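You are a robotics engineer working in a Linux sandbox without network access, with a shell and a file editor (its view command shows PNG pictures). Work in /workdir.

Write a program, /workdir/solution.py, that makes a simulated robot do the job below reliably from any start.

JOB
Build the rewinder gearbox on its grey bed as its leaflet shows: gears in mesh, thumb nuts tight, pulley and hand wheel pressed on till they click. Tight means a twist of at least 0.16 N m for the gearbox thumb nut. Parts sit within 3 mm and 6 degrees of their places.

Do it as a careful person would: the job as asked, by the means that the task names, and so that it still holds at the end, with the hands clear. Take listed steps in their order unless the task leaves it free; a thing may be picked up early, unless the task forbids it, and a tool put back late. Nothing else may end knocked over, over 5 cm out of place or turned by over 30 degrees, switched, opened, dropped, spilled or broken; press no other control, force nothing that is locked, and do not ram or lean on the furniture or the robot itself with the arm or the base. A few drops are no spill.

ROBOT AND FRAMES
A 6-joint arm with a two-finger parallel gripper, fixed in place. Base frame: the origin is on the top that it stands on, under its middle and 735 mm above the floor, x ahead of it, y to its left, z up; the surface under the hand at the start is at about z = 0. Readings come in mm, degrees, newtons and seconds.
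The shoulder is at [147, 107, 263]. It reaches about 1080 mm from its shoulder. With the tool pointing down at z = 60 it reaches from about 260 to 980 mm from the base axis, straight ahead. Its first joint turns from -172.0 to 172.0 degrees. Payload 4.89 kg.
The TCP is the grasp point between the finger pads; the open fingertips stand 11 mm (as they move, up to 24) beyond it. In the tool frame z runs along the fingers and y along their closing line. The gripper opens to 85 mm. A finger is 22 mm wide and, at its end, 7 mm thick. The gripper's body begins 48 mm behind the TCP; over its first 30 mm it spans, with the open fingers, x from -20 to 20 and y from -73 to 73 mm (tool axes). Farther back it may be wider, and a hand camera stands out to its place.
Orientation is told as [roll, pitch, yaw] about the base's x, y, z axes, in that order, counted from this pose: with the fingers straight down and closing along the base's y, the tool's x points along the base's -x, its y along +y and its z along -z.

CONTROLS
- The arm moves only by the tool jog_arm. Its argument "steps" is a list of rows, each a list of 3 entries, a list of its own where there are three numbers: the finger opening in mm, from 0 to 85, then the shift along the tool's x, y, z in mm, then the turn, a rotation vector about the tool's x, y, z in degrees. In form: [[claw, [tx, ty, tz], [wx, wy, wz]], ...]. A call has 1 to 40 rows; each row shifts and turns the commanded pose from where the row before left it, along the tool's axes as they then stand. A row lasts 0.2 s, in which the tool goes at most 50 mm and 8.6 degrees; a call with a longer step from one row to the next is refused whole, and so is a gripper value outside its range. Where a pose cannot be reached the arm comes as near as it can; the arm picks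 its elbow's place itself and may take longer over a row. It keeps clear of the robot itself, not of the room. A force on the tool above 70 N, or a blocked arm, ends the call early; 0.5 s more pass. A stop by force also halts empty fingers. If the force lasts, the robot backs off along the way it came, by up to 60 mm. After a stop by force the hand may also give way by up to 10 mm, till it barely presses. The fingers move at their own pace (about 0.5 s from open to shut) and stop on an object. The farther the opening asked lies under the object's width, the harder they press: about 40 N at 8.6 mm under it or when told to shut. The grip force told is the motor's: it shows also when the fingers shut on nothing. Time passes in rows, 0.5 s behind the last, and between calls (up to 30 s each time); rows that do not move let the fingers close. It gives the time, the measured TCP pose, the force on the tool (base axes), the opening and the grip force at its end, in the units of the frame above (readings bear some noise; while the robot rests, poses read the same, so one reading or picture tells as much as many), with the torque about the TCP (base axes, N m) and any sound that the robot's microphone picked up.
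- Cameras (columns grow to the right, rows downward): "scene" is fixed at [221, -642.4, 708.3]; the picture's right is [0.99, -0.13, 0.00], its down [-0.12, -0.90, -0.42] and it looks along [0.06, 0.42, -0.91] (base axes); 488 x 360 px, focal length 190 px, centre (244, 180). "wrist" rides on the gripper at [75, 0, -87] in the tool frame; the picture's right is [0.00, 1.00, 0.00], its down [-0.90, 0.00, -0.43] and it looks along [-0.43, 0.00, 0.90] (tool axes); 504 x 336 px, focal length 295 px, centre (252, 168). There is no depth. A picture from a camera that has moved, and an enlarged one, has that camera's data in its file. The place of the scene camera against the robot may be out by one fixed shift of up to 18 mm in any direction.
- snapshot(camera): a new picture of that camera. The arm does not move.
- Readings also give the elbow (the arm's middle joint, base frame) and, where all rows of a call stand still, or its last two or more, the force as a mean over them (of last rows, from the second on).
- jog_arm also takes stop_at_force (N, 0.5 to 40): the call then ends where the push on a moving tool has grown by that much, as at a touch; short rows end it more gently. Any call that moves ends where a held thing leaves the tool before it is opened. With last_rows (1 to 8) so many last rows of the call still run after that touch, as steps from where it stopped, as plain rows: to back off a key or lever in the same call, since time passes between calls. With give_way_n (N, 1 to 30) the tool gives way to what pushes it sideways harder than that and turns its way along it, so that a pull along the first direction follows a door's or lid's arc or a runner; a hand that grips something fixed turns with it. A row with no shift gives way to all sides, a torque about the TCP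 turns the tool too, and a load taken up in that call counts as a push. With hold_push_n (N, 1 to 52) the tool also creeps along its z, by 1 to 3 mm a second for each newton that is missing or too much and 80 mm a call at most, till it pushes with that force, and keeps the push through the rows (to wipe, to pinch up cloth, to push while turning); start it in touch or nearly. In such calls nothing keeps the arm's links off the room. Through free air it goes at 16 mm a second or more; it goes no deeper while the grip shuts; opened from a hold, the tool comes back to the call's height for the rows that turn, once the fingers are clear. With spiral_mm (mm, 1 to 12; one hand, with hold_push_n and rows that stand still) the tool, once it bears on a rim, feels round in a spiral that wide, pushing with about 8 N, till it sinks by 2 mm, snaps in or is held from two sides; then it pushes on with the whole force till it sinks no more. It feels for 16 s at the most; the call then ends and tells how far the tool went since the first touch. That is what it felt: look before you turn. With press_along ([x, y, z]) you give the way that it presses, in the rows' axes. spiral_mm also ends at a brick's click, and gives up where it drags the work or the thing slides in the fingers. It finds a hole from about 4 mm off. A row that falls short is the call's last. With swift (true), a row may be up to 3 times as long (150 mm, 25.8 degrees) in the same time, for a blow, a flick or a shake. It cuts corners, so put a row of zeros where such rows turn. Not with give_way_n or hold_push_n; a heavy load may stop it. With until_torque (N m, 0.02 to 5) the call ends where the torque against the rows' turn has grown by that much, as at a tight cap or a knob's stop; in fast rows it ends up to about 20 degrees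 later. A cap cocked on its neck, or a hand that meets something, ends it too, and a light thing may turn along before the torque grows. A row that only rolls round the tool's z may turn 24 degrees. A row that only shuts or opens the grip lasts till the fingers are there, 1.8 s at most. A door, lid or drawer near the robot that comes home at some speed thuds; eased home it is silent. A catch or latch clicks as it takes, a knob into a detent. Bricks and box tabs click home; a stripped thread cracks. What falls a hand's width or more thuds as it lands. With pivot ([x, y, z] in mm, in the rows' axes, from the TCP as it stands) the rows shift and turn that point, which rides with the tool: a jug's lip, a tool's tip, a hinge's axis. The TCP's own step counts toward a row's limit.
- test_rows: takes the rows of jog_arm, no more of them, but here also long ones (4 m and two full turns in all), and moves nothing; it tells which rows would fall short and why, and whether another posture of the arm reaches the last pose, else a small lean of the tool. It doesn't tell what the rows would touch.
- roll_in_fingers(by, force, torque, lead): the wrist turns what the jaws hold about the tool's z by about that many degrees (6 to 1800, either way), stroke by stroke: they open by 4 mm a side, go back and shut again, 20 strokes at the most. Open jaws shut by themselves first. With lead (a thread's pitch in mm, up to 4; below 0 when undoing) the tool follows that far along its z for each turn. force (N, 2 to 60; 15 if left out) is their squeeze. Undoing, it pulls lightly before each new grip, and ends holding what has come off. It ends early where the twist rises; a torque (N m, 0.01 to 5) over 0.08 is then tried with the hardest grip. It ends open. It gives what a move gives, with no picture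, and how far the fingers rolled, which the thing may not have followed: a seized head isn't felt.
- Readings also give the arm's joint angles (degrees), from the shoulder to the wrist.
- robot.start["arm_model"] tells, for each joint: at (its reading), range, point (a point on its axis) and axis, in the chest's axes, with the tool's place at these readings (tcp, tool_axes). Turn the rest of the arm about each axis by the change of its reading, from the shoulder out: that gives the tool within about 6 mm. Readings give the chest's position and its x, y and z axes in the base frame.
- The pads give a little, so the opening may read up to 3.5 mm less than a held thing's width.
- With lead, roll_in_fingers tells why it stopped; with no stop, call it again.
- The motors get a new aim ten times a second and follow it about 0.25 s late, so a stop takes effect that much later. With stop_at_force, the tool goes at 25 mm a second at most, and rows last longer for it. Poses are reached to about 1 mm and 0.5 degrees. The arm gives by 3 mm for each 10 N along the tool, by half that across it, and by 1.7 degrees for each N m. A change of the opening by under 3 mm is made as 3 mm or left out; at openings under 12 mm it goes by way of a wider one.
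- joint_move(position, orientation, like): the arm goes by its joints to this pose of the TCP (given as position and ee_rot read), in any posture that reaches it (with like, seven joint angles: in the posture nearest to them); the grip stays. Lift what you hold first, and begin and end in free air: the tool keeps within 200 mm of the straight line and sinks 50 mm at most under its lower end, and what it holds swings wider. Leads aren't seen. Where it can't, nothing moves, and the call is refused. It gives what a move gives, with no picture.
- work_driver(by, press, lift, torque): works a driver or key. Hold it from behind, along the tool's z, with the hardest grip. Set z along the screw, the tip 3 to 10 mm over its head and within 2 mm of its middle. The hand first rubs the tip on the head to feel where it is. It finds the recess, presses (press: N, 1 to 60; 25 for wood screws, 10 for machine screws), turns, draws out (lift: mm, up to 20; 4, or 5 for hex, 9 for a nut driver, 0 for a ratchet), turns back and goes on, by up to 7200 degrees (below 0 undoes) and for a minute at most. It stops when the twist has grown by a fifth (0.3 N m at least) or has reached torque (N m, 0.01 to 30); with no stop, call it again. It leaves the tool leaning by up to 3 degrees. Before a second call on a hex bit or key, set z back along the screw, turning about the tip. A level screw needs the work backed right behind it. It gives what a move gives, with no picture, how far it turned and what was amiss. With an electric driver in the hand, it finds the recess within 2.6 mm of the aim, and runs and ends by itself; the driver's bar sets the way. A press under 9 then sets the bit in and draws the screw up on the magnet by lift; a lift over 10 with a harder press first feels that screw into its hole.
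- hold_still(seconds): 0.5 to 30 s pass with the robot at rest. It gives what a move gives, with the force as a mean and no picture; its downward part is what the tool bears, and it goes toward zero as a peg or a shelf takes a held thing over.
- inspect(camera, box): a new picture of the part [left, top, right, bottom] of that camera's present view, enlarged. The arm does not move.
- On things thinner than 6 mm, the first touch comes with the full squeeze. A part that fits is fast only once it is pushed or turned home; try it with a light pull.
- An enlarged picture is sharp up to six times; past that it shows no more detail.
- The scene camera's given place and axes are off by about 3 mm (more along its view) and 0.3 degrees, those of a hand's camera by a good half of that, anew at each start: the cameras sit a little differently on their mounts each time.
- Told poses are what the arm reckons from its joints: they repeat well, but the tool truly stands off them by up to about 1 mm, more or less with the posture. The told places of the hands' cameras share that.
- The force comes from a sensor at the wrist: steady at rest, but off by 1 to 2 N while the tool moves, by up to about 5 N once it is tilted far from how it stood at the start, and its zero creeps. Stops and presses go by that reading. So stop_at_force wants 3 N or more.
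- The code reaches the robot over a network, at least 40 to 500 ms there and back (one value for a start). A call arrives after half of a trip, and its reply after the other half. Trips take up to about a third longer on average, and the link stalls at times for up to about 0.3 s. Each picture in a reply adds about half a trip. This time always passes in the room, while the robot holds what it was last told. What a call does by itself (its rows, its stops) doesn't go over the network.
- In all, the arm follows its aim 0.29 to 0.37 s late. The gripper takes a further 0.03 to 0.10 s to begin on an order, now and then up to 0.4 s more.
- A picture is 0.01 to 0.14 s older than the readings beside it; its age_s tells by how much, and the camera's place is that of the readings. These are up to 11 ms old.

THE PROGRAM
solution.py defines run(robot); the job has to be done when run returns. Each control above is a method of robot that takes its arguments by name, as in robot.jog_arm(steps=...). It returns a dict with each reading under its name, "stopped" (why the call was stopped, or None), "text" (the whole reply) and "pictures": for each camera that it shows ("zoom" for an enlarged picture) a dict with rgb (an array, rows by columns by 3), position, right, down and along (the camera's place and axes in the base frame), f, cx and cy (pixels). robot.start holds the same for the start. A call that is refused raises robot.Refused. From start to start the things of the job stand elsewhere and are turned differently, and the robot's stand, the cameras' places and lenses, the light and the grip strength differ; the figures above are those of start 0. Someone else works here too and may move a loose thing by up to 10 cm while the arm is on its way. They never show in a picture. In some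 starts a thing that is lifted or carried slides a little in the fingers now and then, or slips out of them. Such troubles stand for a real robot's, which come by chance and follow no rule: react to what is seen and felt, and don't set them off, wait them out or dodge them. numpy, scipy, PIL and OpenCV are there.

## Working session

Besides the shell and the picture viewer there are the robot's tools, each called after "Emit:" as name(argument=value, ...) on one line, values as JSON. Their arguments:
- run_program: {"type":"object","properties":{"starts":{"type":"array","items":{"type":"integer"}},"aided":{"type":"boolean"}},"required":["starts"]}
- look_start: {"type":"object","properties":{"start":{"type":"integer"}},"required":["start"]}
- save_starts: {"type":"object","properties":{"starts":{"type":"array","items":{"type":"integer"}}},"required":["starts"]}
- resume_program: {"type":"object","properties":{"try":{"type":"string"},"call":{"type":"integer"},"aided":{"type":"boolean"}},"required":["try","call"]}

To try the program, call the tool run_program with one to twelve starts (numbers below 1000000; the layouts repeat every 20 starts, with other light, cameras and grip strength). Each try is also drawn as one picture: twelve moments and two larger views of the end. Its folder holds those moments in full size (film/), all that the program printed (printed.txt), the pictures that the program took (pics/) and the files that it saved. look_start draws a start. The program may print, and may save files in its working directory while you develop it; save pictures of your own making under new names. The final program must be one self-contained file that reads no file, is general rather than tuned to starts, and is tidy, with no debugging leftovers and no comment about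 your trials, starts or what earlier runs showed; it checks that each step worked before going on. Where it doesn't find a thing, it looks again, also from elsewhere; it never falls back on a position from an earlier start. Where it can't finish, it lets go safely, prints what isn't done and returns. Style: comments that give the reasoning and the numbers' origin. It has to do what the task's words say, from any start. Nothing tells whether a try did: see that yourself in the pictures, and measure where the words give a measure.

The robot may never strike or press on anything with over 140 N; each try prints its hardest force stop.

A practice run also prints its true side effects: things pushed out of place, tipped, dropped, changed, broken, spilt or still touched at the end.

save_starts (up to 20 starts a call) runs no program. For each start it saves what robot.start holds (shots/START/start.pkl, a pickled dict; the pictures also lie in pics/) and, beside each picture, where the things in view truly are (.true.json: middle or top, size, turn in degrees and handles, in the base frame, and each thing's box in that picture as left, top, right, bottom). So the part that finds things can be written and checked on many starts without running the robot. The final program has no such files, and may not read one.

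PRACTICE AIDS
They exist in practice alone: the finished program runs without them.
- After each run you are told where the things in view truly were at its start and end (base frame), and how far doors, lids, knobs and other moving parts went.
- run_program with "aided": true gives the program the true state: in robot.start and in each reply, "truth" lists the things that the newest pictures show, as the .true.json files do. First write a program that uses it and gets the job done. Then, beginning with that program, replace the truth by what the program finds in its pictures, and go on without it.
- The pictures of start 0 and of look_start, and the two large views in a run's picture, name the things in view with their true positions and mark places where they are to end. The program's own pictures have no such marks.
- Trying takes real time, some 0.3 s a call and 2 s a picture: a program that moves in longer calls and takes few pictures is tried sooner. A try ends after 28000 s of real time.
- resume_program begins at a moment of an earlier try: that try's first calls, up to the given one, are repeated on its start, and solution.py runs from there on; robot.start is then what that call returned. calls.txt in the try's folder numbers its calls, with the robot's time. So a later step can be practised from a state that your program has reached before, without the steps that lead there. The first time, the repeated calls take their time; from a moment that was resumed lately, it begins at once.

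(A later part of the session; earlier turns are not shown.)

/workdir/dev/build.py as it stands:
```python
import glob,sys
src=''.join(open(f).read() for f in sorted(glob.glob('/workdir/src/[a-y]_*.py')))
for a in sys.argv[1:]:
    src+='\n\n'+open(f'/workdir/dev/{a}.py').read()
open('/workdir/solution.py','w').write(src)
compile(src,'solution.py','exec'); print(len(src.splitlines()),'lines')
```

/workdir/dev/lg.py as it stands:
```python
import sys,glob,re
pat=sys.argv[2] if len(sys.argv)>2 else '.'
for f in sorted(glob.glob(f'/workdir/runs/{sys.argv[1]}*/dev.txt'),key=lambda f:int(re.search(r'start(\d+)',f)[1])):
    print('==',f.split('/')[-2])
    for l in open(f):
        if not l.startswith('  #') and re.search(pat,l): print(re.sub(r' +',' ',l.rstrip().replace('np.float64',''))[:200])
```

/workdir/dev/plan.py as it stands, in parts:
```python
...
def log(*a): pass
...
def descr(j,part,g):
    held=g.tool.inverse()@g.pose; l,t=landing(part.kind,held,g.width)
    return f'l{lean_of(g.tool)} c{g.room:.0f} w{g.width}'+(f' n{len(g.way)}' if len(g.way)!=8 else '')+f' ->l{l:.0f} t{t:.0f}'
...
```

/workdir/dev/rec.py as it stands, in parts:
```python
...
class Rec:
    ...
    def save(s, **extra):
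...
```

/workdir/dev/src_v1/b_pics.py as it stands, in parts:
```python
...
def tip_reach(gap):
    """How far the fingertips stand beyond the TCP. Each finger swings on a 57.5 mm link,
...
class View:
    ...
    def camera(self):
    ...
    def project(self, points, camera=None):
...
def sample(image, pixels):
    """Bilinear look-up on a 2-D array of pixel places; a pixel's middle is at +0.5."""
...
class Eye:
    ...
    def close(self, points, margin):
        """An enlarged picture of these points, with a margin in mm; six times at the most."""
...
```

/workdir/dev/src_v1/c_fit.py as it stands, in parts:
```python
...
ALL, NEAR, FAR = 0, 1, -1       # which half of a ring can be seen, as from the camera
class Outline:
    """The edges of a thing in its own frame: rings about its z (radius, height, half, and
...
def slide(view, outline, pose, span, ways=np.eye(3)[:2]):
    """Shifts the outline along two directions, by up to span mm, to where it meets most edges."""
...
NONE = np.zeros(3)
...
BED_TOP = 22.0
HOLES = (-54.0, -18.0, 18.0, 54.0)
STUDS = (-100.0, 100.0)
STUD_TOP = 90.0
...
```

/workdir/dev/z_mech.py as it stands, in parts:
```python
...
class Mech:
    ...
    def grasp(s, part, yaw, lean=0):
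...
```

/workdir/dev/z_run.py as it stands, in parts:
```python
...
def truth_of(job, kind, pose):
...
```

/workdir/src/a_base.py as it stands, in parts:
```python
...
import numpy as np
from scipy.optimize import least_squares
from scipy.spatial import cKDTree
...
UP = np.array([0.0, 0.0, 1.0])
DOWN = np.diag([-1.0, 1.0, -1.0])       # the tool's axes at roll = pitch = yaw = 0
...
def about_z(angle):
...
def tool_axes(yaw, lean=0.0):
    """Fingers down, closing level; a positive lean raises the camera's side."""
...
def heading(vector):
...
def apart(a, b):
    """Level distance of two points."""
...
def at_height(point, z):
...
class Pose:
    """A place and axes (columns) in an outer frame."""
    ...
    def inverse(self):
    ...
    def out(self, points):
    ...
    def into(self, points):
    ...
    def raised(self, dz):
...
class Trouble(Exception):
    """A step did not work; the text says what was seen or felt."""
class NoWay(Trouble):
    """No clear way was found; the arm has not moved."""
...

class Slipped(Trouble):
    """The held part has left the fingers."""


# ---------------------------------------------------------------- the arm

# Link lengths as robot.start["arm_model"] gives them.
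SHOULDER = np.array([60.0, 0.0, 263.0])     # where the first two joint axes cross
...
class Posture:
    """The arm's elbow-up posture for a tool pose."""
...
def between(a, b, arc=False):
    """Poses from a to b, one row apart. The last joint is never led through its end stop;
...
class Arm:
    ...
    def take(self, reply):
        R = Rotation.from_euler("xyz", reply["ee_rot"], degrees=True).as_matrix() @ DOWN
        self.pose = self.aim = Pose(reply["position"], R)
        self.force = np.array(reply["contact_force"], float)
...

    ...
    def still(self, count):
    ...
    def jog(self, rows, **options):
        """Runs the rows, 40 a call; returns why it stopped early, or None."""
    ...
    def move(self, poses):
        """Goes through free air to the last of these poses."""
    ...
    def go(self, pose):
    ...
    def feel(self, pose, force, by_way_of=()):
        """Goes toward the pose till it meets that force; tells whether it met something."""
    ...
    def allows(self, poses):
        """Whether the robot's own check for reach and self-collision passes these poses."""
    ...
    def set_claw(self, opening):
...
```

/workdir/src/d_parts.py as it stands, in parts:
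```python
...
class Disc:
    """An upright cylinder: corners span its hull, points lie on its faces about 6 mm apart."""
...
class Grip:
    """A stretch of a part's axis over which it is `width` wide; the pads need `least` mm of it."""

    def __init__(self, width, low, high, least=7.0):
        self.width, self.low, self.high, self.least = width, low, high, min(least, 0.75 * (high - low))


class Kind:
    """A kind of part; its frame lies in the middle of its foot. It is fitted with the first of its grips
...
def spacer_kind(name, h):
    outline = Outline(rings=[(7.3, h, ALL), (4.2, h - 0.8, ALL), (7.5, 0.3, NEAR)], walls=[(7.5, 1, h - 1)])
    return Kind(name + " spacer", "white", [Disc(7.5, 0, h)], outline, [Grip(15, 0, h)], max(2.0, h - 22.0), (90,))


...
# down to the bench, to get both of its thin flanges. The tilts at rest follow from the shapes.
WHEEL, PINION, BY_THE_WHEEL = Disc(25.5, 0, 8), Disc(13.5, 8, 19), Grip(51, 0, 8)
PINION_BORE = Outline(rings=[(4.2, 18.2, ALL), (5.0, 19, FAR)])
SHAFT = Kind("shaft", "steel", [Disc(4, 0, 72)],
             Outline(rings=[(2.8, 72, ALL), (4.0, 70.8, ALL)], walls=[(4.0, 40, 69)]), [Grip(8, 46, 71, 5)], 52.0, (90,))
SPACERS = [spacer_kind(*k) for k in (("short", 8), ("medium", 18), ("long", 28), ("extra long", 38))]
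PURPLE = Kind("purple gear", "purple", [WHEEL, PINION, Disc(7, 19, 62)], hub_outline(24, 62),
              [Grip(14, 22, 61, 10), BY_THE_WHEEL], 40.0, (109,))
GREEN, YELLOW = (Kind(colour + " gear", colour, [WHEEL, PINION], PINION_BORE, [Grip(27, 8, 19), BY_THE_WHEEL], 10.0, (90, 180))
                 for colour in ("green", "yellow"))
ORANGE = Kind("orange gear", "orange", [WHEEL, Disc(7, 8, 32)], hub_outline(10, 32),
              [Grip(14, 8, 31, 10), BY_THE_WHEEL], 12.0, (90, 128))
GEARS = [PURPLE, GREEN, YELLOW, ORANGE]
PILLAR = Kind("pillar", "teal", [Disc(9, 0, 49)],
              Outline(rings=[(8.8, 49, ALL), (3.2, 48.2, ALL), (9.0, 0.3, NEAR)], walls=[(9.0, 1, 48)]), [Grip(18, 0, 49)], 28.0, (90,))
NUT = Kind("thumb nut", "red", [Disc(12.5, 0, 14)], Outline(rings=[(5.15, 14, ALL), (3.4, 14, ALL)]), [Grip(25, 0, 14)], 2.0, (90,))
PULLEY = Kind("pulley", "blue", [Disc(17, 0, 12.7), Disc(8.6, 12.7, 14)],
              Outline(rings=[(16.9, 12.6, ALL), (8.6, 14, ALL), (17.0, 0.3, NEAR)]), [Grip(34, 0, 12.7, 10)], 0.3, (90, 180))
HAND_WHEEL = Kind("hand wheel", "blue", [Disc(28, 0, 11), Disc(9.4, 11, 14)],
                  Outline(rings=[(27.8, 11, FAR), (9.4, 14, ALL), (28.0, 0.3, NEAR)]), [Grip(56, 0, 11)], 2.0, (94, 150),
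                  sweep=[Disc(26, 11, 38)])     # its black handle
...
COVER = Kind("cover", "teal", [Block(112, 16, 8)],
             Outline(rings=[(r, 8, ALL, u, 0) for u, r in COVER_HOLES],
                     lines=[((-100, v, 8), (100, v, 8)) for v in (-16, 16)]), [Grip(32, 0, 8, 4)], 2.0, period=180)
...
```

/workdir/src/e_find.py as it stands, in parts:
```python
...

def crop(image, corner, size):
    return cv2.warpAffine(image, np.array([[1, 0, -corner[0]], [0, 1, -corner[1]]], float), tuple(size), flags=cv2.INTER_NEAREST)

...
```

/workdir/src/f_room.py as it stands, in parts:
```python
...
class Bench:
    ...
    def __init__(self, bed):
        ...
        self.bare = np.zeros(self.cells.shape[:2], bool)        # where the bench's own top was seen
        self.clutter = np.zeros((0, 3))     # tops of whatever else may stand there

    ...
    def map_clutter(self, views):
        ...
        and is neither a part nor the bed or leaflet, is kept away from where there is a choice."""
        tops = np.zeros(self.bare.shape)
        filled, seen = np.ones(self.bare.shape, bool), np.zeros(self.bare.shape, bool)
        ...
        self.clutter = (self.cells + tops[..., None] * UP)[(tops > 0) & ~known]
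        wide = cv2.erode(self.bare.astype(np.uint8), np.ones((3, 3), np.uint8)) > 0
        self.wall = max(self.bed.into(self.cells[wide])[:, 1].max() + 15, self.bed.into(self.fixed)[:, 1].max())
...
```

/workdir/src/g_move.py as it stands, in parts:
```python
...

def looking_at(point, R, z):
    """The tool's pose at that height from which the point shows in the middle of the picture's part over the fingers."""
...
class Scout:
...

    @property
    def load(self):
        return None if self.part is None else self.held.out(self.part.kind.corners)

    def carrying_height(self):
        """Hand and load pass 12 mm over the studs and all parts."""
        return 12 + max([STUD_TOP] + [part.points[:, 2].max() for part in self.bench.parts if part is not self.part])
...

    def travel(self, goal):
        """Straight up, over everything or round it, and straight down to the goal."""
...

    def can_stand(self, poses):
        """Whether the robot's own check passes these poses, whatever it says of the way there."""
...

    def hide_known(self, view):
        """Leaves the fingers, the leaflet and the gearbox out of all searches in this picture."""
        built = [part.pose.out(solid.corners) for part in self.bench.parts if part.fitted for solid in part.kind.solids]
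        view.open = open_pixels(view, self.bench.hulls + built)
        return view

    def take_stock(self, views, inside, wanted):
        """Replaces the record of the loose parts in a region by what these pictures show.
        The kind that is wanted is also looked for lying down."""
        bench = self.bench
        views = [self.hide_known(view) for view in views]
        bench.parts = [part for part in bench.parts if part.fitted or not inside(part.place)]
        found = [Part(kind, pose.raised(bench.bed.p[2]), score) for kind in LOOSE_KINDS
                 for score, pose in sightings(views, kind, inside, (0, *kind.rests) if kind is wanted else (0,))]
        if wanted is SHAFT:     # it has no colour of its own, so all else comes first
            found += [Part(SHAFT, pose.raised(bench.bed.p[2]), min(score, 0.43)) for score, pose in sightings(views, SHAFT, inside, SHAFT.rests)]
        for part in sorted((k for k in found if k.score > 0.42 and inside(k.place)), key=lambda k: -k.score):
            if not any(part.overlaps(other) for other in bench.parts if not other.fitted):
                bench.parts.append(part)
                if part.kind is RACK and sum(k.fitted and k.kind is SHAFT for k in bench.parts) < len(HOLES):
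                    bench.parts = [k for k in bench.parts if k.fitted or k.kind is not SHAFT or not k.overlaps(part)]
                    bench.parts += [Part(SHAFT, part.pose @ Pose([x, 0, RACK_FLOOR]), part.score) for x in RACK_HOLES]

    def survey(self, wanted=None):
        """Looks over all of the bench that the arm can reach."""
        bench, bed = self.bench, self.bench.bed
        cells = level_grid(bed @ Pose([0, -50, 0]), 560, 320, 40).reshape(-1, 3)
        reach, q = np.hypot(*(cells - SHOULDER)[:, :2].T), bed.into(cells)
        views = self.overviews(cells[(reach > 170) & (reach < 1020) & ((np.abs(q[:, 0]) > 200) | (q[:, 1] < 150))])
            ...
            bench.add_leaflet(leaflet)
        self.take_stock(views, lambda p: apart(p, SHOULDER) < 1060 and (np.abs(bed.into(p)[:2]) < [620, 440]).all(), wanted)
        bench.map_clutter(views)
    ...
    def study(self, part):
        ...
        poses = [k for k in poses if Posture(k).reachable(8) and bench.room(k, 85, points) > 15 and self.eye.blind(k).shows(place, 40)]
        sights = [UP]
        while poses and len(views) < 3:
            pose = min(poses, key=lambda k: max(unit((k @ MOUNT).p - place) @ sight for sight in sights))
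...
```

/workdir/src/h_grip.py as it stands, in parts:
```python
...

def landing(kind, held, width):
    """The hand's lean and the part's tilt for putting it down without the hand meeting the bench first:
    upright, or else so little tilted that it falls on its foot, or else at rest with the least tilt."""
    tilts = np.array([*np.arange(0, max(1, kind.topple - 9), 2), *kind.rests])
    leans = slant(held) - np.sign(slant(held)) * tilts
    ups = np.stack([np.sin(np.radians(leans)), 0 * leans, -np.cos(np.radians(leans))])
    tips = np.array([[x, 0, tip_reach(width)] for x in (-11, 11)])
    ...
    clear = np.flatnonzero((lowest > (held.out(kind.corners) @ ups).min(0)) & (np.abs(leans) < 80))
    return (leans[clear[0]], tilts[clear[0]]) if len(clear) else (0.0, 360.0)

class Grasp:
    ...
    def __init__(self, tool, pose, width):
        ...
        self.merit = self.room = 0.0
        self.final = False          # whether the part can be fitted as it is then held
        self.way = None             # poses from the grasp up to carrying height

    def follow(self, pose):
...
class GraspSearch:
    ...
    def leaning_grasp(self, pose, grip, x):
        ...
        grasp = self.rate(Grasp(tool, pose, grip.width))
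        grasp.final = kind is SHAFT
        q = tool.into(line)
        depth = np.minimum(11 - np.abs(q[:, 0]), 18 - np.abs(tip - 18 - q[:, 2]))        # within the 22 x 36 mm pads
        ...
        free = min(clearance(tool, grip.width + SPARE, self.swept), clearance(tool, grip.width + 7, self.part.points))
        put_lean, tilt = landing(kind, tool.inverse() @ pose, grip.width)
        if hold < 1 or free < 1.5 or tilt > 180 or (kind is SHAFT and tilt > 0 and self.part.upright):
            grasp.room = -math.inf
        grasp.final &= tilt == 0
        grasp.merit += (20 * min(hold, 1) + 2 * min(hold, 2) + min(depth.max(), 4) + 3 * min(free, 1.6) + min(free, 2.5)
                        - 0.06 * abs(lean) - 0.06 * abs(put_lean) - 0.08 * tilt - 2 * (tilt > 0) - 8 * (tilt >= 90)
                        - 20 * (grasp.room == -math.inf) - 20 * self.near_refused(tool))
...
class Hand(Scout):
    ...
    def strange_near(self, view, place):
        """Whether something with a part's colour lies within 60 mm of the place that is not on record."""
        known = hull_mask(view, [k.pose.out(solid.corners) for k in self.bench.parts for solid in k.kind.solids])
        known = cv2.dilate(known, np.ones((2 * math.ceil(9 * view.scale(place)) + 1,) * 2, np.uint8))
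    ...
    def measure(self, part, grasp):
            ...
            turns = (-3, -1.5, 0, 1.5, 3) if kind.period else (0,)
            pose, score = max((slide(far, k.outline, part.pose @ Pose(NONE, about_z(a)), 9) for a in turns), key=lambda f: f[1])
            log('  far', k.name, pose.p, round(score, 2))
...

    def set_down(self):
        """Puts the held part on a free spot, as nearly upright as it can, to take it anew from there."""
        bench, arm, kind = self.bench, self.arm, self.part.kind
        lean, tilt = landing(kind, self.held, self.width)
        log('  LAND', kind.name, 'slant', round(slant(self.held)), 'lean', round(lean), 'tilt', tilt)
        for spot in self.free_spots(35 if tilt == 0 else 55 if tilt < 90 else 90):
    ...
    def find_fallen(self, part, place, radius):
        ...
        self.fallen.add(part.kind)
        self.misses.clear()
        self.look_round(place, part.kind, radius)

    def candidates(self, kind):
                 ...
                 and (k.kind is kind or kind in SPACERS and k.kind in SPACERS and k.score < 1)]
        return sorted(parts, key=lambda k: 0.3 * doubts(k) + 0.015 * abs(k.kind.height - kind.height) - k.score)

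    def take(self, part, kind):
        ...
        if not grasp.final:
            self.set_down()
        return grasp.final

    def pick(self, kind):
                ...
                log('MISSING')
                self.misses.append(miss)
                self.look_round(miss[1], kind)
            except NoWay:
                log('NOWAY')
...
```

```bash
cd /workdir; python dev/lg.py 023_start5 'SLIP|PUT|PRESS|seen |AFTER|MISS|foot' | cut -c1-130 | tail -50; grep -h "seen \[" runs/023_start2/dev.txt | tail -5 | cut -c1-150
```

```text
PUT short spacer -54.0 ((2.370464213236082), (-44.89940882748557), (2.382538833188306))
 foot [ 0.15 0.13 -1.09] F [ 0.42 -0. 0.7 ]
 seen [-0.24 0.24 0. ] 0.5 [([0.0, 0.0, 4.0], 0)]
PUT medium spacer -18.0 ((3.0657976911851894), (-44.89940882748557), (3.077139918295533))
 foot [ 0.3 -0.51 -0.37] F [ 0.78 -0.07 1. ]
 seen [-0.12 0.35 0. ] 0.53 [([-1.0, 0.0, 9.0], 0)]
PUT long spacer 18.0 ((4.011224756125338), (-44.89940882748557), (4.021912418526923))
 foot [ 0.26 -0.22 0.44] F [0.64 0.07 0.7 ]
 seen [-0.07 -0.17 0. ] 0.55 [([0.0, -0.0, 14.0], 0)]
SLIP extra long spacer [ 394. -267.2 142.3] from [ 393.74 -266.9 -0.58]
 AFTER [((384.0, -232.0, 8.0), 90), ((394.0, -267.0, 19.0), 0)] [{'name': 'short gear spacer', 'centre': [520.0, -301.0, 26.0], 's
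PUT purple gear -54.0 ((9.009842487637089), (-44.89940882748557), (9.021912418526924))
 foot [ 0.61 -0.49 -0.12] F [-0.07 0.21 1. ]
 seen [0.39 0.13 0. ] 0.53 [([0.0, 0.0, 31.0], 0)]
PUT green gear -18.0 ((9.087379709097528), (-44.89940882748557), (9.098715798913618))
 foot [ 0.26 0.4 -0.45] F [ 0.14 -0.14 0.7 ]
 seen [-0.38 0.39 0. ] 0.37 [([-1.0, 0.0, 10.0], 0)]
PUT yellow gear 18.0 (9.989348911718592, (-44.89940882748557), (13.63452933956737))
 foot [ 0.08 0.42 -0.66] F [0.64 0.21 1. ]
 seen [ 4.39 -0.13 0. ] 0.51 [([0.0, -0.0, 10.0], 0)]
PUT orange gear 54.0 ((9.0118524999454), (-44.89940882748557), (9.021912418526922))
 foot [-0.32 -0.48 -2.83] F [ 1.06 -0.36 4.2 ]
 seen [ 0.81 -0.57 0. ] 0.46 [([2.0, -1.0, 12.0], 3)]
PUT pillar -100.0 ((5.048303675047536), (-44.89940882748557), (5.061510883941047))
 foot [ 0.42 0.49 -0.21] F [ 0.92 -0.07 1.2 ]
 seen [0.27 0.44 0. ] 0.51 [([-1.0, 0.0, 25.0], 0)]
PUT pillar 100.0 ((5.052100914914167), (-44.89940882748557), (5.061489789263485))
 foot [ 0.43 0.26 -0.55] F [-1.13 0.28 6.3 ]
 seen [0.15 0.32 0. ] 0.47 [([0.0, -0.0, 25.0], 0)]
PUT cover 0.0 ((9.970305041389526), (-44.89940882748557), (9.981282754803406))
 foot [ 0.28 -0.01 -0.7 ] F [0.99 0.42 0.4 ]
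 seen [0. 0. 0.] 0.51 [([0.0, -1.0, 4.0], 0)]
PUT thumb nut -100.0 ((3.301341349444932), (-44.89940882748557), (3.3146130854325064))
 foot [ 0.94 0.28 -1.59] F [ 0.85 -0.43 0.5 ]
 seen [0.12 0.12 0. ] 0.8 [([-1.0, 0.0, 7.0], 0)]
PUT thumb nut 100.0 ((3.6667709122881376), (-44.89940882748557), (3.6761673828820225))
 foot [ 0.15 0.12 -0.87] F [ 0.71 -0. 0.3 ]
 seen [ 0.19 -0.19 0. ] 0.71 [([0.0, -0.0, 7.0], 0)]
PUT pulley -54.0 ((7.333272538606752), (-44.89940882748557), (7.345363403456292))
 foot [-0.27 0.21 -1.11] F [0.64 0.21 2. ]
 PRESS 12 0.9303209407901676 []
 PRESS 24 -0.3696790592098296 ['snap']
 seen [0.24 0.24 0. ] 0.42 [([0.0, 0.0, 7.0], 0)]
PUT hand wheel 54.0 (9.989941541714986, (-44.89940882748557), (18.11749128560713))
 foot [ 0. -0.57 -3.57] F [-0.71 0.28 1.9 ]
 PRESS 12 -1.469679059209838 []
 PRESS 24 -1.469679059209838 []
 PRESS 34 -1.5696790592098324 []
 PRESS 40 -1.969679059209838 []
 seen [ 0.7 -0.7 0. ] 0.37 [([1.0, -0.0, 17.0], 0)]
  seen [0. 0. 0.] 0.59 [([1.0, -0.0, 4.0], 0)]
  seen [ 0.   -0.24  0.  ] 0.83 [([0.0, -0.0, 7.0], 0)]
  seen [0.07 0.16 0.  ] 0.84 [([0.0, 1.0, 7.0], 0)]
  seen [0.47 0.   0.  ] 0.58 []
  seen [ 0.   -0.28  0.  ] 0.6 []
```

```bash
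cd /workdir
python - <<'E'
import re
def sub(f,a,b,n=1):
    s=open(f).read(); assert s.count(a)>=1,(f,a); 
    assert n!=1 or s.count(a)==1,(f,a,s.count(a))
    open(f,'w').write(s.replace(a,b))
D='src/d_parts.py'
sub(D,'''    def __init__(self, width, low, high, least=7.0):
        self.width, self.low, self.high, self.least = width, low, high, min(least, 0.75 * (high - low))''','''    def __init__(self, width, low, high, least=7.0):
        self.width, self.low, self.high, self.least = width, low, high, least''')
sub(D,'[Grip(15, 0, h)]','[Grip(15, 0, h, min(7.0, 0.55 * h))]')
sub(D,'Grip(51, 0, 8)','Grip(51, 0, 8, 4.5)')
sub(D,'NUT = Kind("thumb nut", "red", [Disc(12.5, 0, 14)], Outline(rings=[(5.15, 14, ALL), (3.4, 14, ALL)]), [Grip(25, 0, 14)], 2.0, (90,))',
 'NUT = Kind("thumb nut", "red", [Disc(7.5, 0, 4), Disc(12.5, 4, 14)],\n           Outline(rings=[(5.15, 14, ALL), (3.4, 14, ALL)]), [Grip(25, 4, 14, 6)], 2.0, (90, 180))')
sub(D,'Grip(34, 0, 12.7, 10)','Grip(34, 0, 12.7, 9.5)')
sub(D,'[Grip(56, 0, 11)]','[Grip(56, 0, 11, 6)]')
sub(D,'''    @property
    def place(self):''','''    @property
    def hulls(self):
        return [self.pose.out(solid.corners) for solid in self.kind.solids]

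    @property
    def place(self):''')
E_='src/e_find.py'
sub(E_,'''def crop(image''','''def colour_share(view, part, colour):
    """How much of the part's silhouette has that colour, where the picture shows it."""
    inside = hull_mask(view, part.hulls) * view.open
    return (inside * paint(view, colour)).sum() / (inside.sum() + 20)


def crop(image''')
F='src/f_room.py'
sub(F,"self.clutter = np.zeros((0, 3))     # tops of whatever else may stand there","self.clutter = np.zeros((0, 3))     # the outside of whatever else may stand there")
s=open(F).read()
a=s.index("        tops = np.zeros(self.bare.shape)"); b=s.index("        wide = cv2.erode(self.bare")
s=s[:a]+'''        levels = self.cells + np.arange(0, 201, 20)[:, None, None, None] * UP
        empty, seen = np.zeros(levels.shape[:3], bool), np.zeros(self.bare.shape, bool)
        for view in views:
            wood = cv2.erode(paint(view, "wood"), np.ones((3, 3))) * view.open
            empty |= [(sample(wood, view.project(k)) > 0.5) & (view.camera.into(k)[..., 2] > 8) for k in levels]
            seen |= sample(view.open, view.project(self.cells)) > 0.5
        self.bare |= empty[0]
        known = cKDTree(self.points()[:, :2]).query(self.cells[..., :2])[0] < 25
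        filled = ~np.logical_or.accumulate(empty) & seen & ~known
        self.clutter = levels[filled & ~binary_erosion(filled)] + 20 * UP
'''+s[b:]
open(F,'w').write(s)
sub('src/a_base.py','from scipy.optimize','from scipy.ndimage import binary_erosion\nfrom scipy.optimize')
G='src/g_move.py'
s=open(G).read()
a=s.index("    def travel(self, goal):"); b=s.index("    def can_stand(")
s=s[:a]+'''    def clear_routes(self, start, end, points):
        """Those routes that leave 10 mm of room to the points, or as much as their ends do."""
        def room(pose):
            return self.bench.room(pose, self.arm.claw, points, self.load)

        points = points[points[:, 2] > 25]
        wanted = min(11.0, room(start), room(end)) - 1
        if room(end) > -6:
            yield from (route for route in self.routes(start, end) if all(room(pose) > wanted for pose in route))

    def travel(self, goal):
        """Straight up, over everything or round it, and straight down to the goal."""
        arm, known = self.arm, self.bench.points(self.part)
        start, end = self.above(arm.aim), self.above(goal)
        for points in (np.concatenate([known, self.bench.clutter]), known):
            for route in itertools.islice(self.clear_routes(start, end, points), 8):
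                poses = between(arm.aim, start) + [start] + route + [end] + between(end, goal)
                if arm.allows(poses):
                    return arm.move(poses)
        raise NoWay("there is no clear way for the arm")

'''+s[b:]
a=s.index("    def hide_known("); b=s.index("    def survey(")
s=s[:a]+'''    def hide_known(self, view):
        """Leaves the fingers, the leaflet and the gearbox out of all searches in this picture."""
        view.open = open_pixels(view, self.bench.hulls + [k for part in self.bench.parts if part.fitted for k in part.hulls])
        return view

    def take_stock(self, views, inside, wanted):
        """Brings the record of the loose parts in a region up to date. A part stays on it unless bare bench shows
        in its place or something else matches clearly better. The wanted kind is also looked for lying down."""
        bench = self.bench
        views = [self.hide_known(view) for view in views]
        bench.parts = [k for k in bench.parts if k.fitted or k.kind is not SHAFT or not k.upright]
        old = [k for k in bench.parts if not k.fitted and inside(k.place)]
        bench.parts = [k for k in bench.parts if k not in old]
        found = [k for k in old if all(colour_share(view, k, "wood") < 0.5 for view in views)]
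        for part in found:
            part.score = max(LEAST_MATCH, match_silhouette(views, part.kind, part.pose, 0)[0] + 0.1)
        for kind in LOOSE_KINDS + [SHAFT] * (wanted is SHAFT):
            tilts = SHAFT.rests if kind is SHAFT else (0, *kind.rests) if kind is wanted else (0,)
            found += [Part(kind, pose.raised(bench.bed.p[2]), score) for score, pose in sightings(views, kind, inside, tilts)]
        # A shaft has no colour of its own, so all else comes first.
        for part in sorted(found, key=lambda k: (k.kind is SHAFT, -k.score)):
            if part.score >= LEAST_MATCH and inside(part.place) and not any(part.overlaps(k) for k in bench.parts if not k.fitted):
                bench.parts.append(part)
        if sum(k.fitted and k.kind is SHAFT for k in bench.parts) < len(HOLES):
            bench.parts += [Part(SHAFT, rack.pose @ Pose([x, 0, RACK_FLOOR]), rack.score)
                            for rack in bench.parts if rack.kind is RACK for x in RACK_HOLES]

'''+s[b:]
open(G,'w').write(s)
sub(G,'''        self.take_stock(views, lambda p: apart(p, SHOULDER) < 1060''','''        bench.parts = [part for part in bench.parts if part.fitted]
        self.take_stock(views, lambda p: apart(p, SHOULDER) < 1060''')
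sub(G,'''def looking_at(point''','''LEAST_MATCH = 0.42      # silhouettes of real parts match by 0.5 to 0.9


def looking_at(point''')
sub(G,'''        sights = [UP]
''','''        poses = [k for k in poses if clearance(k, 85, bench.clutter) > 5] or poses
        sights = [UP]
''')
H='src/h_grip.py'
sub(H,'''def landing(kind, held, width):
    """The hand's lean and the part's tilt for putting it down without the hand meeting the bench first:
    upright, or else so little tilted that it falls on its foot, or else at rest with the least tilt."""
    tilts = np.array([*np.arange(0, max(1, kind.topple - 9), 2), *kind.rests])
    leans = slant(held) - np.sign(slant(held)) * tilts
''','''def lean_for(held, tilt):
    """The hand's lean that leaves the part so much tilted."""
    return slant(held) - np.sign(slant(held)) * tilt


def landing(kind, held, width):
    """The part's tilt for putting it down without the hand meeting the bench first: upright, or else
    so little tilted that it falls on its foot, or else at rest with the least tilt. 360 if there is none."""
    tilts = np.array([*np.arange(0, max(1, kind.topple - 9), 2), *kind.rests])
    leans = lean_for(held, tilts)
''')
sub(H,"    return (leans[clear[0]], tilts[clear[0]]) if len(clear) else (0.0, 360.0)","    return tilts[clear[0]] if len(clear) else 360.0")
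sub(H,'''        self.final = False          # whether the part can be fitted as it is then held
''','''        self.final = False          # whether the part can be fitted as it is then held
        self.landing = 0.0          # if not, its tilt when it is put down to be taken anew
''')
sub(H,'''        put_lean, tilt = landing(kind, tool.inverse() @ pose, grip.width)
''','''        tilt = grasp.landing = landing(kind, tool.inverse() @ pose, grip.width)
        put_lean = lean_for(tool.inverse() @ pose, tilt) if tilt <= 180 else 0.0
''')
sub(H,'''        grasp.final = kind is SHAFT
        q =''','''        q =''')
sub(H,'''        if hold < 1 or free < 1.5 or tilt > 180 or (kind is SHAFT and tilt > 0 and self.part.upright):
            grasp.room = -math.inf
        grasp.final &= tilt == 0
''','''        grasp.final = kind is SHAFT and tilt == 0       # it would not stand safely on the bench
        if hold < 1 or free < 1.5 or tilt > 180 or (kind is SHAFT and tilt > 0 and self.part.upright):
            grasp.room = -math.inf
''')
sub(H,'''- 0.06 * abs(lean) - 0.06 * abs(put_lean) - 0.08 * tilt''','''- 0.06 * abs(lean) - 0.06 * abs(put_lean) - 0.2 * max(0.0, abs(put_lean) - 55) - 0.08 * tilt''')
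sub(H,'''    def set_down(self):
        """Puts the held part on a free spot, as nearly upright as it can, to take it anew from there."""
        bench, arm, kind = self.bench, self.arm, self.part.kind
        lean, tilt = landing(kind, self.held, self.width)
''','''    def set_down(self, tilt):
        """Puts the held part on a free spot with that tilt, to take it anew from there."""
        bench, arm, kind = self.bench, self.arm, self.part.kind
        lean = lean_for(self.held, tilt)
''')
sub(H,"            self.set_down()\n","            self.set_down(grasp.landing)\n")
sub(H,"        self.misses.clear()\n        self.look_round(place, part.kind, radius)","        self.look_round(place, part.kind, radius)")
sub(H,'''                self.misses.append(miss)
                self.look_round(miss[1], kind)''','''                self.misses.append(miss)
                self.bench.parts = [k for k in self.bench.parts if k.fitted or not k.overlaps(part)]
                self.look_round(miss[1], kind)''')
sub(H,"known = hull_mask(view, [k.pose.out(solid.corners) for k in self.bench.parts for solid in k.kind.solids])","known = hull_mask(view, [hull for part in self.bench.parts for hull in part.hulls])")
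sub(H,'''        return sorted(parts, key=lambda k: 0.3 * doubts(k) + 0.015 * abs(k.kind.height - kind.height) - k.score)''',
'''        return sorted(parts, key=lambda k: 0.3 * doubts(k) + 0.015 * abs(k.kind.height - kind.height) - k.score
                      + 0.25 * (kind is SHAFT and not k.upright))''')
sub(H,"slide(far, k.outline, part.pose @ Pose(NONE, about_z(a)), 9)","slide(far, k.outline, part.pose @ Pose(NONE, about_z(a)), 13 if kind is SHAFT else 9)")
sub('dev/plan.py',"l,t=landing(part.kind,held,g.width)","t=g.landing; l=lean_for(held,t)")
E
cat > src/i_job.py <<'E'


# ---------------------------------------------------------------- the job

SHAFT_FOOT, SHAFT_TOP = 6.0, 78.0
COVER_FOOT = BED_TOP + PILLAR.height
NUT_FOOT = COVER_FOOT + COVER.height
HUB_TOP, WHEEL_FOOT = 92.0, 81.0
BOSS = 14.0             # how high the middle of a nut, the pulley or the hand wheel is over its foot
NUT_TWIST = 0.24        # half as much again as the 0.16 N m that count as tight
NUT_LEAD = 1.0          # the studs are M6


class Step:
    """A part and where it goes: along the bed, the height of what it has to get over, and of its seat.
    It is lowered till `rest` mm are left to screw or press it down."""

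    def __init__(self, kind, u, entry, seat, rest=0.0):
        self.kind, self.u, self.entry, self.seat, self.rest = kind, u, entry, seat, rest


# The leaflet's order. Each gear stands on its spacer.
STEPS = ([Step(SHAFT, u, BED_TOP, SHAFT_FOOT) for u in HOLES]
         + [Step(spacer, u, SHAFT_TOP, BED_TOP) for u, spacer in zip(HOLES, SPACERS)]
         + [Step(gear, u, SHAFT_TOP, BED_TOP + spacer.height) for u, gear, spacer in zip(HOLES, GEARS, SPACERS)]
         + [Step(PILLAR, u, STUD_TOP, BED_TOP) for u in STUDS]
         + [Step(COVER, 0.0, HUB_TOP, COVER_FOOT)]
         + [Step(NUT, u, STUD_TOP, NUT_FOOT, 7.0) for u in STUDS]
         + [Step(PULLEY, HOLES[0], HUB_TOP, WHEEL_FOOT, 1.5), Step(HAND_WHEEL, HOLES[3], HUB_TOP, WHEEL_FOOT, 1.5)])


class Job(Hand):
    """Builds the gearbox step by step."""

    def __init__(self, robot):
        super().__init__(robot)
        self.todo = list(STEPS)

    def seat(self, step):
        return self.bench.bed @ Pose([step.u, 0, step.seat])

    def over(self, step, z, yaw):
        """The tool's pose that has the held part upright over its seat, with its foot at that height."""
        R = tool_axes(yaw, slant(self.held))
        return Pose(self.bench.bed.out([step.u, 0, z]) - R @ self.held.p, R)

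    def plan_yaw(self, step):
        """The hand's yaw with most room at the part's seat, also for twisting it a little."""
        bench, gap = self.bench, self.width + SPARE
        points, options = bench.points_near(bench.bed.p, self.part), []
        for yaw in heading(bench.bed.R[:, 0]) + np.arange(0, 360, step.kind.period or 15):
            poses = [self.over(step, step.seat + dz, yaw + twist) for dz, twist in ((70, 0), (30, 0), (0, -6), (0, 6))]
            room = min(bench.room(pose, gap, points) for pose in poses)
            if room > -2:
                options.append((min(room, 10) - abs(Posture(poses[0]).roll) / 200, yaw, poses))
        for _, yaw, poses in sorted(options, key=lambda k: -k[0]):
            log('PUT', step.kind.name, step.u, round(_, 1), round(yaw), 'slant', round(slant(self.held)))
            if self.can_stand(poses):
                return yaw
        raise NoWay(f"the hand has no room to fit the {step.kind.name}")

    def lower(self, step, yaw):
        """Threads the held part on, with a little more force each time it is held up. Tells whether it got down."""
        arm, depth, twist = self.arm, step.seat + step.rest, 0.0
        for attempt, next_twist in enumerate((5, -5, 9, -9, 2.5, -2.5, 7)):
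            arm.feel(self.over(step, depth - 4, yaw + twist), min(7 + 3 * attempt, 16))
            foot = self.bench.bed.into((arm.pose @ self.held).p)[2]
            log('  foot', self.bench.bed.into((arm.pose @ self.held).p) - [step.u, 0, depth], 'F', self.bench.bed.R.T @ arm.force)
            if foot < depth + 2.0:
                return True
            if foot > step.entry - 2.5:     # it stands on the rim
                if attempt > 1:
                    return False
                arm.jog(arm.still(3), hold_push_n=8, spiral_mm=4, press_along=(arm.pose.R.T @ -UP).tolist())
            elif step.kind in GEARS:        # it stands on its neighbour's teeth, which are 15 degrees apart
                twist = next_twist
                arm.go(self.over(step, foot + 2.5, yaw + twist))
        return False

    def put_on(self, step):
        """Fetches the part and lowers it to its place; the fingers still hold it then."""
        arm = self.arm
        self.pick(step.kind)
        yaw = self.plan_yaw(step)
        self.travel(self.over(step, step.entry + 6, yaw))
        self.robot.tag = step.kind.name + ' over'
        arm.heard.clear()
        for _ in range(3):
            self.check_hold()
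            arm.go(self.over(step, step.entry + 4, yaw))
            if self.lower(step, yaw):
                return
            arm.go(Pose(at_height(arm.aim.p, self.over(step, step.entry + 6, yaw).p[2]), arm.aim.R))
        raise Trouble(f"the {step.kind.name} does not go on")

    def in_place(self, step):
        """Looks whether the part is on its seat: by its colour, or by its edges if it is as grey as the bed.
        If it doesn't show, the hand turns to look from two more sides."""
        arm, part = self.arm, Part(step.kind, self.seat(step))
        arm.go(self.above(arm.aim))
        self.robot.tag = step.kind.name + ' check'
        swing = Posture(Pose(part.place, DOWN)).swing
        for yaw in (None, swing - 60, swing + 60):
            if yaw is not None:
                self.travel(looking_at(part.place, tool_axes(yaw), 170))
            view = self.eye.close(part.points, 8)
            view.open = open_pixels(view)
            log('  seen', round(slide(view, step.kind.outline, part.pose, 2)[1], 2), round(colour_share(view, part, step.kind.colour), 2), truth_of(self, step.kind, part.pose))
            if step.kind.colour in ("steel", "white"):
                if slide(view, step.kind.outline, part.pose, 2)[1] > 0.36:
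                    return True
            elif colour_share(view, part, step.kind.colour) > 0.4:
                return True
        return False

    def press(self, step, forces):
        """Presses the shut fingertips on the middle of a fitted part, with each force in turn till it clicks.
        Returns how far over its seat it then is."""
        arm = self.arm
        top = self.seat(step).raised(BOSS + tip_reach(0)).p
        arm.go(self.above(arm.aim))
        arm.set_claw(0.0)
        self.travel(Pose(top + 16 * UP, tool_axes(heading(-arm.aim.R[:, 0]))))
        for force in forces:
            if force > 40:      # more than a move can stop at
                arm.jog(arm.still(10), hold_push_n=force)
            else:
                arm.feel(Pose(top - 16 * UP, arm.aim.R), force)
            log('  PRESS', force, round(arm.pose.p[2] - top[2], 1), arm.heard, arm.force)
            if "snap" in " ".join(arm.heard):
                break
        over = arm.pose.p[2] - top[2]
        arm.go(self.above(arm.aim))
        return over

    def tighten(self):
        """Rolls the held nut down till the twist rises; its six turns take three calls. Tells whether it did."""
        arm = self.arm
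        for _ in range(5):
            reply = arm.take(self.robot.roll_in_fingers(by=1800, force=15, torque=NUT_TWIST, lead=NUT_LEAD))
            arm.claw = arm.gap
            log('  ROLL', reply['stopped'], reply.get('fingers rolled'), round(self.bench.bed.into((arm.pose @ self.held).p)[2], 1))
            if reply["stopped"]:
                return "torque asked for" in reply["stopped"]
        return False

    def fit(self, step):
        """One try at a step. Tells whether the part then is in its place; raises if it is there but not fast."""
        kind, tight = step.kind, False
        try:
            self.put_on(step)
            tight = kind is NUT and self.tighten()
            part = self.let_go()
        except Slipped:
            part, self.part = self.part, None
            log('SLIP', kind.name, self.arm.pose.p)
            self.robot.tag = 'slip'
        place = self.arm.pose.p
        if part is None:
            return False
        if apart(place, self.seat(step).p) > 60 or not self.in_place(step):
            self.find_fallen(part, place, 250)
            log('  AFTER', truth_of(self, kind, None), [(k.kind.name, k.place.round(), round(tilt_of(k.pose)), round(k.score, 2)) for k in self.candidates(kind)])
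            return False
        part.pose, part.fitted = self.seat(step), True
        if kind is NUT and not (tight and self.press(step, [5]) < 3):
            raise Unfinished("a thumb nut is on its stud but not tight")
        if kind in (PULLEY, HAND_WHEEL):
            self.press(step, [12, 24, 34, 40, 52])
            if "snap" not in " ".join(self.arm.heard):
                raise Unfinished(f"the {kind.name} is on its hub but did not click")
        return True

    def free_hand(self):
        """Puts down what the hand still holds, and lifts the hand over all parts."""
        arm = self.arm
        if self.part is not None:
            try:
                self.set_down(landing(self.part.kind, self.held, self.width) % 360)
            except Trouble:
                if self.part is not None:
                    arm.feel(arm.aim.raised(-arm.aim.p[2]), 4)
                    self.let_go()
        arm.go(self.above(arm.aim))

    def build(self):
        self.find_everything()
        log('BED', self.bench.bed.p, heading(self.bench.bed.R[:, 0]), [(k.kind.name[:5], round(k.score, 2)) for k in self.bench.parts])
        while self.todo:
            step = self.todo[0]
            for tries_left in range(4, -1, -1):
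                try:
                    if self.fit(step):
                        break
                except Trouble as trouble:
                    log('TROUBLE', repr(trouble))
                    if not tries_left:
                        raise
                    self.free_hand()
                    self.survey(step.kind)
            else:
                raise Trouble(f"the {step.kind.name} was lost again and again")
            self.todo.pop(0)

    def withdraw(self):
        """Leaves the hand open and empty, high over the bench on the near side of the bed."""
        if self.bench is not None:
            self.free_hand()
            self.arm.claw = 85.0
            spot = at_height(self.bench.bed.out([0, -100, 0]), 280)
            self.travel(Pose(spot, tool_axes(Posture(Pose(spot, DOWN)).swing)))
E
python - <<'E'
s=open('/workdir/src/a_base.py').read()
s=s.replace('''class Slipped(Trouble):
    """The held part has left the fingers."""
''','''class Slipped(Trouble):
    """The held part has left the fingers."""


class Unfinished(Exception):
    """A part is in its place but not fast, which starting its step anew would not mend."""
''')
open('/workdir/src/a_base.py','w').write(s)
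E
python dev/plan.py 0 1 4 15 16 2>&1 | cut -c1-400
```

```text
0: n=21 | extra l r180 l40 c30 w15 ->l40 t0 | thumb n r893 l-12 c8 w25 n12 ->l-12 t0 t18
1: n=21 | extra l r292 l11 c30 w15 ->l11 t0 | thumb n r916 l-5 c16 w25 ->l-5 t0 | hand wh r1020 l33 c11 w56 ->l33 t0 t25
4: n=21 | extra l r284 l13 c30 w15 ->l13 t0 | purple  r943 l-12 c30 w14 ->l-12 t0 | yellow  r950 l-15 c11 w51 ->l-15 t0 | orange  r213 l32 c30 w14 ->l32 t0 | hand wh r922 l-6 c30 w56 ->l-6 t0 t41
15: n=23 | medium  r948 l-13 c29 w15 ->l-13 t0 | extra l r892 l53 c-1 w15 n13 ->l53 t0 t32
16: n=23 | orange  r966 l-18 c30 w14 ->l-18 t0 | cover r631 l0 c1 w32 ->l0 t0 t9
```

```bash
cd /workdir; python - <<'E'
f='src/i_job.py'; s=open(f).read()
s=s.replace('''            log('  ROLL', reply['stopped'], reply.get('fingers rolled'), round(self.bench.bed.into((arm.pose @ self.held).p)[2], 1))''','''            log('  ROLL', reply['stopped'], reply.get('fingers rolled'))''')
s=s.replace('''    def fit(self, step):
''','''    def make_fast(self, step, tight):
        """A nut has to be both tight and down on the cover; a wheel has to click."""
        arm, width = self.arm, step.kind.grips[0].width
        if step.kind is NUT:
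            for _ in range(3):
                over = self.press(step, [5])
                if tight and over < 3:
                    return
                arm.set_claw(width + SPARE)
                arm.go(Pose(self.seat(step).raised(over + NUT.tips + tip_reach(width)).p, arm.aim.R))
                tight = self.tighten()
            raise Unfinished("a thumb nut is on its stud but not tight")
        if step.kind in (PULLEY, HAND_WHEEL):
            self.press(step, [12, 24, 34, 40, 52])
            if "snap" not in " ".join(arm.heard):
                raise Unfinished(f"the {step.kind.name} is on its hub but did not click")

    def fit(self, step):
''')
a=s.index("        if kind is NUT and not (tight"); b=s.index("    def free_hand")
s=s[:a]+'''        self.make_fast(step, tight)
        return True

'''+s[b:]
open(f,'w').write(s)
E
cat > dev/z_drop.py <<'E'
def knock(job, kind, lean, tilt):
    """dev: leave a part of this kind tumbled on a free spot"""
    arm = job.arm
    job.pick(kind)
    if tilt is not None:
        if lean:
            part = job.part; fs = job.free_spots; job.free_spots = lambda w: fs(110)
            try: job.set_down(0)
            finally: del job.free_spots
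            gs = GraspSearch(job.bench, part, job.carrying_height(), job.can_stand); d = gs.dice
            def some():
                for _ in range(1200):
                    yield gs.leaning_grasp(part.pose, kind.grips[0], [d.uniform(0, 360), lean + d.normal(0, 3), d.normal(0, 6), d.uniform(-6, 14)])
            gs.leaning_grasps = some; gs.upright_grasps = lambda: []
            g = gs.best(); arm.claw = g.width + SPARE; job.travel(g.way[-1])
            if not job.grip(part, g): raise Trouble('dev grip')
        rl = slant(job.held) + (tilt if lean <= 0 else -tilt); done = False
        for spot in job.free_spots(100)[:40]:
            pts = np.concatenate([job.bench.points_near(spot, job.part), job.bench.clutter])
            for yaw in heading(spot - SHOULDER) + np.array([90, -90, 60, -60, 120, -120, 0, 180]):
                R = tool_axes(yaw, rl); goal = Pose(spot - at_height(R @ job.held.out(kind.centre), (job.load @ R[2]).min() - 4), R)
                low = min(hand_corners(goal, job.width + SPARE)[:, 2].min() - 8, arm_spine(goal)[:, 2].min() - 62)
                goal = goal.raised(max(0, -low))
                if job.bench.room(goal, job.width + SPARE, pts) > 4 and job.bench.room(job.above(goal), 40, pts) > 8 and job.can_stand([job.above(goal), goal]):
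                    try: job.travel(goal); done = True; break
                    except NoWay: pass
            if done: break
    part = job.let_go(); job.robot.hold_still(seconds=1); job.robot.tag = 'fallen'; job.find_fallen(part, arm.pose.p, 250)
    log('FOUND', kind.name, [(k.kind.name, k.place.round(), round(tilt_of(k.pose)), round(k.score, 2)) for k in job.candidates(kind)], truth_of(job, kind, None))
def run(robot):
    robot = Rec(robot); job = Job(robot)
    group = list(GROUPS[WHICH(robot.start)]); fit = job.fit
    def fit2(step):
        for g in list(group):
            if g[0] is step.kind:
                group.remove(g)
                try: knock(job, *g)
                except NoWay as e:
                    log('FAILED knock', repr(e)); job.free_hand()
        return fit(step)
    job.fit = fit2
    try:
        job.build(); print('done')
    except Exception as e:
        print(repr(e)); log(traceback.format_exc())
    try: job.withdraw()
    except Exception as e:
        print(repr(e)); log(traceback.format_exc())
    robot.save(mount=(job.eye.mount.p, job.eye.mount.R), wood=job.eye.wood, **(dict(bed=(job.bench.bed.p, job.bench.bed.R)) if job.bench else {}))
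E
cat > dev/z_groups.py <<'E'
GROUPS = [[(SHAFT, 0, 45), (NUT, 65, 135)], [(SHAFT, 0, None), (PURPLE, 50, 100)], [(ORANGE, 55, 120), (COVER, 0, 25)], [(GREEN, 60, 135), (SPACERS[0], 40, 90)],
          [(SPACERS[3], 0, 50), (PULLEY, 60, 135), (NUT, 65, 150)], [(YELLOW, 50, 90), (HAND_WHEEL, 0, None), (SHAFT, 0, 60)]]
XS = XS_
def WHICH(start): return int(np.argmin([np.linalg.norm(np.array(start['position'][:2]) - k) for k in XS]))
E
python - <<'E'
import pickle
xs=[[float(v) for v in pickle.load(open(f'/workdir/shots/{s}/start.pkl','rb'))['position'][:2]] for s in (11,12,13,14,17,18)]
print(xs)
s=open('/workdir/dev/z_groups.py').read().replace('XS_',repr(xs)); open('/workdir/dev/z_groups.py','w').write(s)
E
python dev/build.py rec z_run z_drop z_groups
```

```text
[[541.7, -0.4], [336.5, -401.7], [277.7, -449.4], [562.8, -264.2], [473.9, -31.2], [618.9, -65.0]]
2041 lines
```

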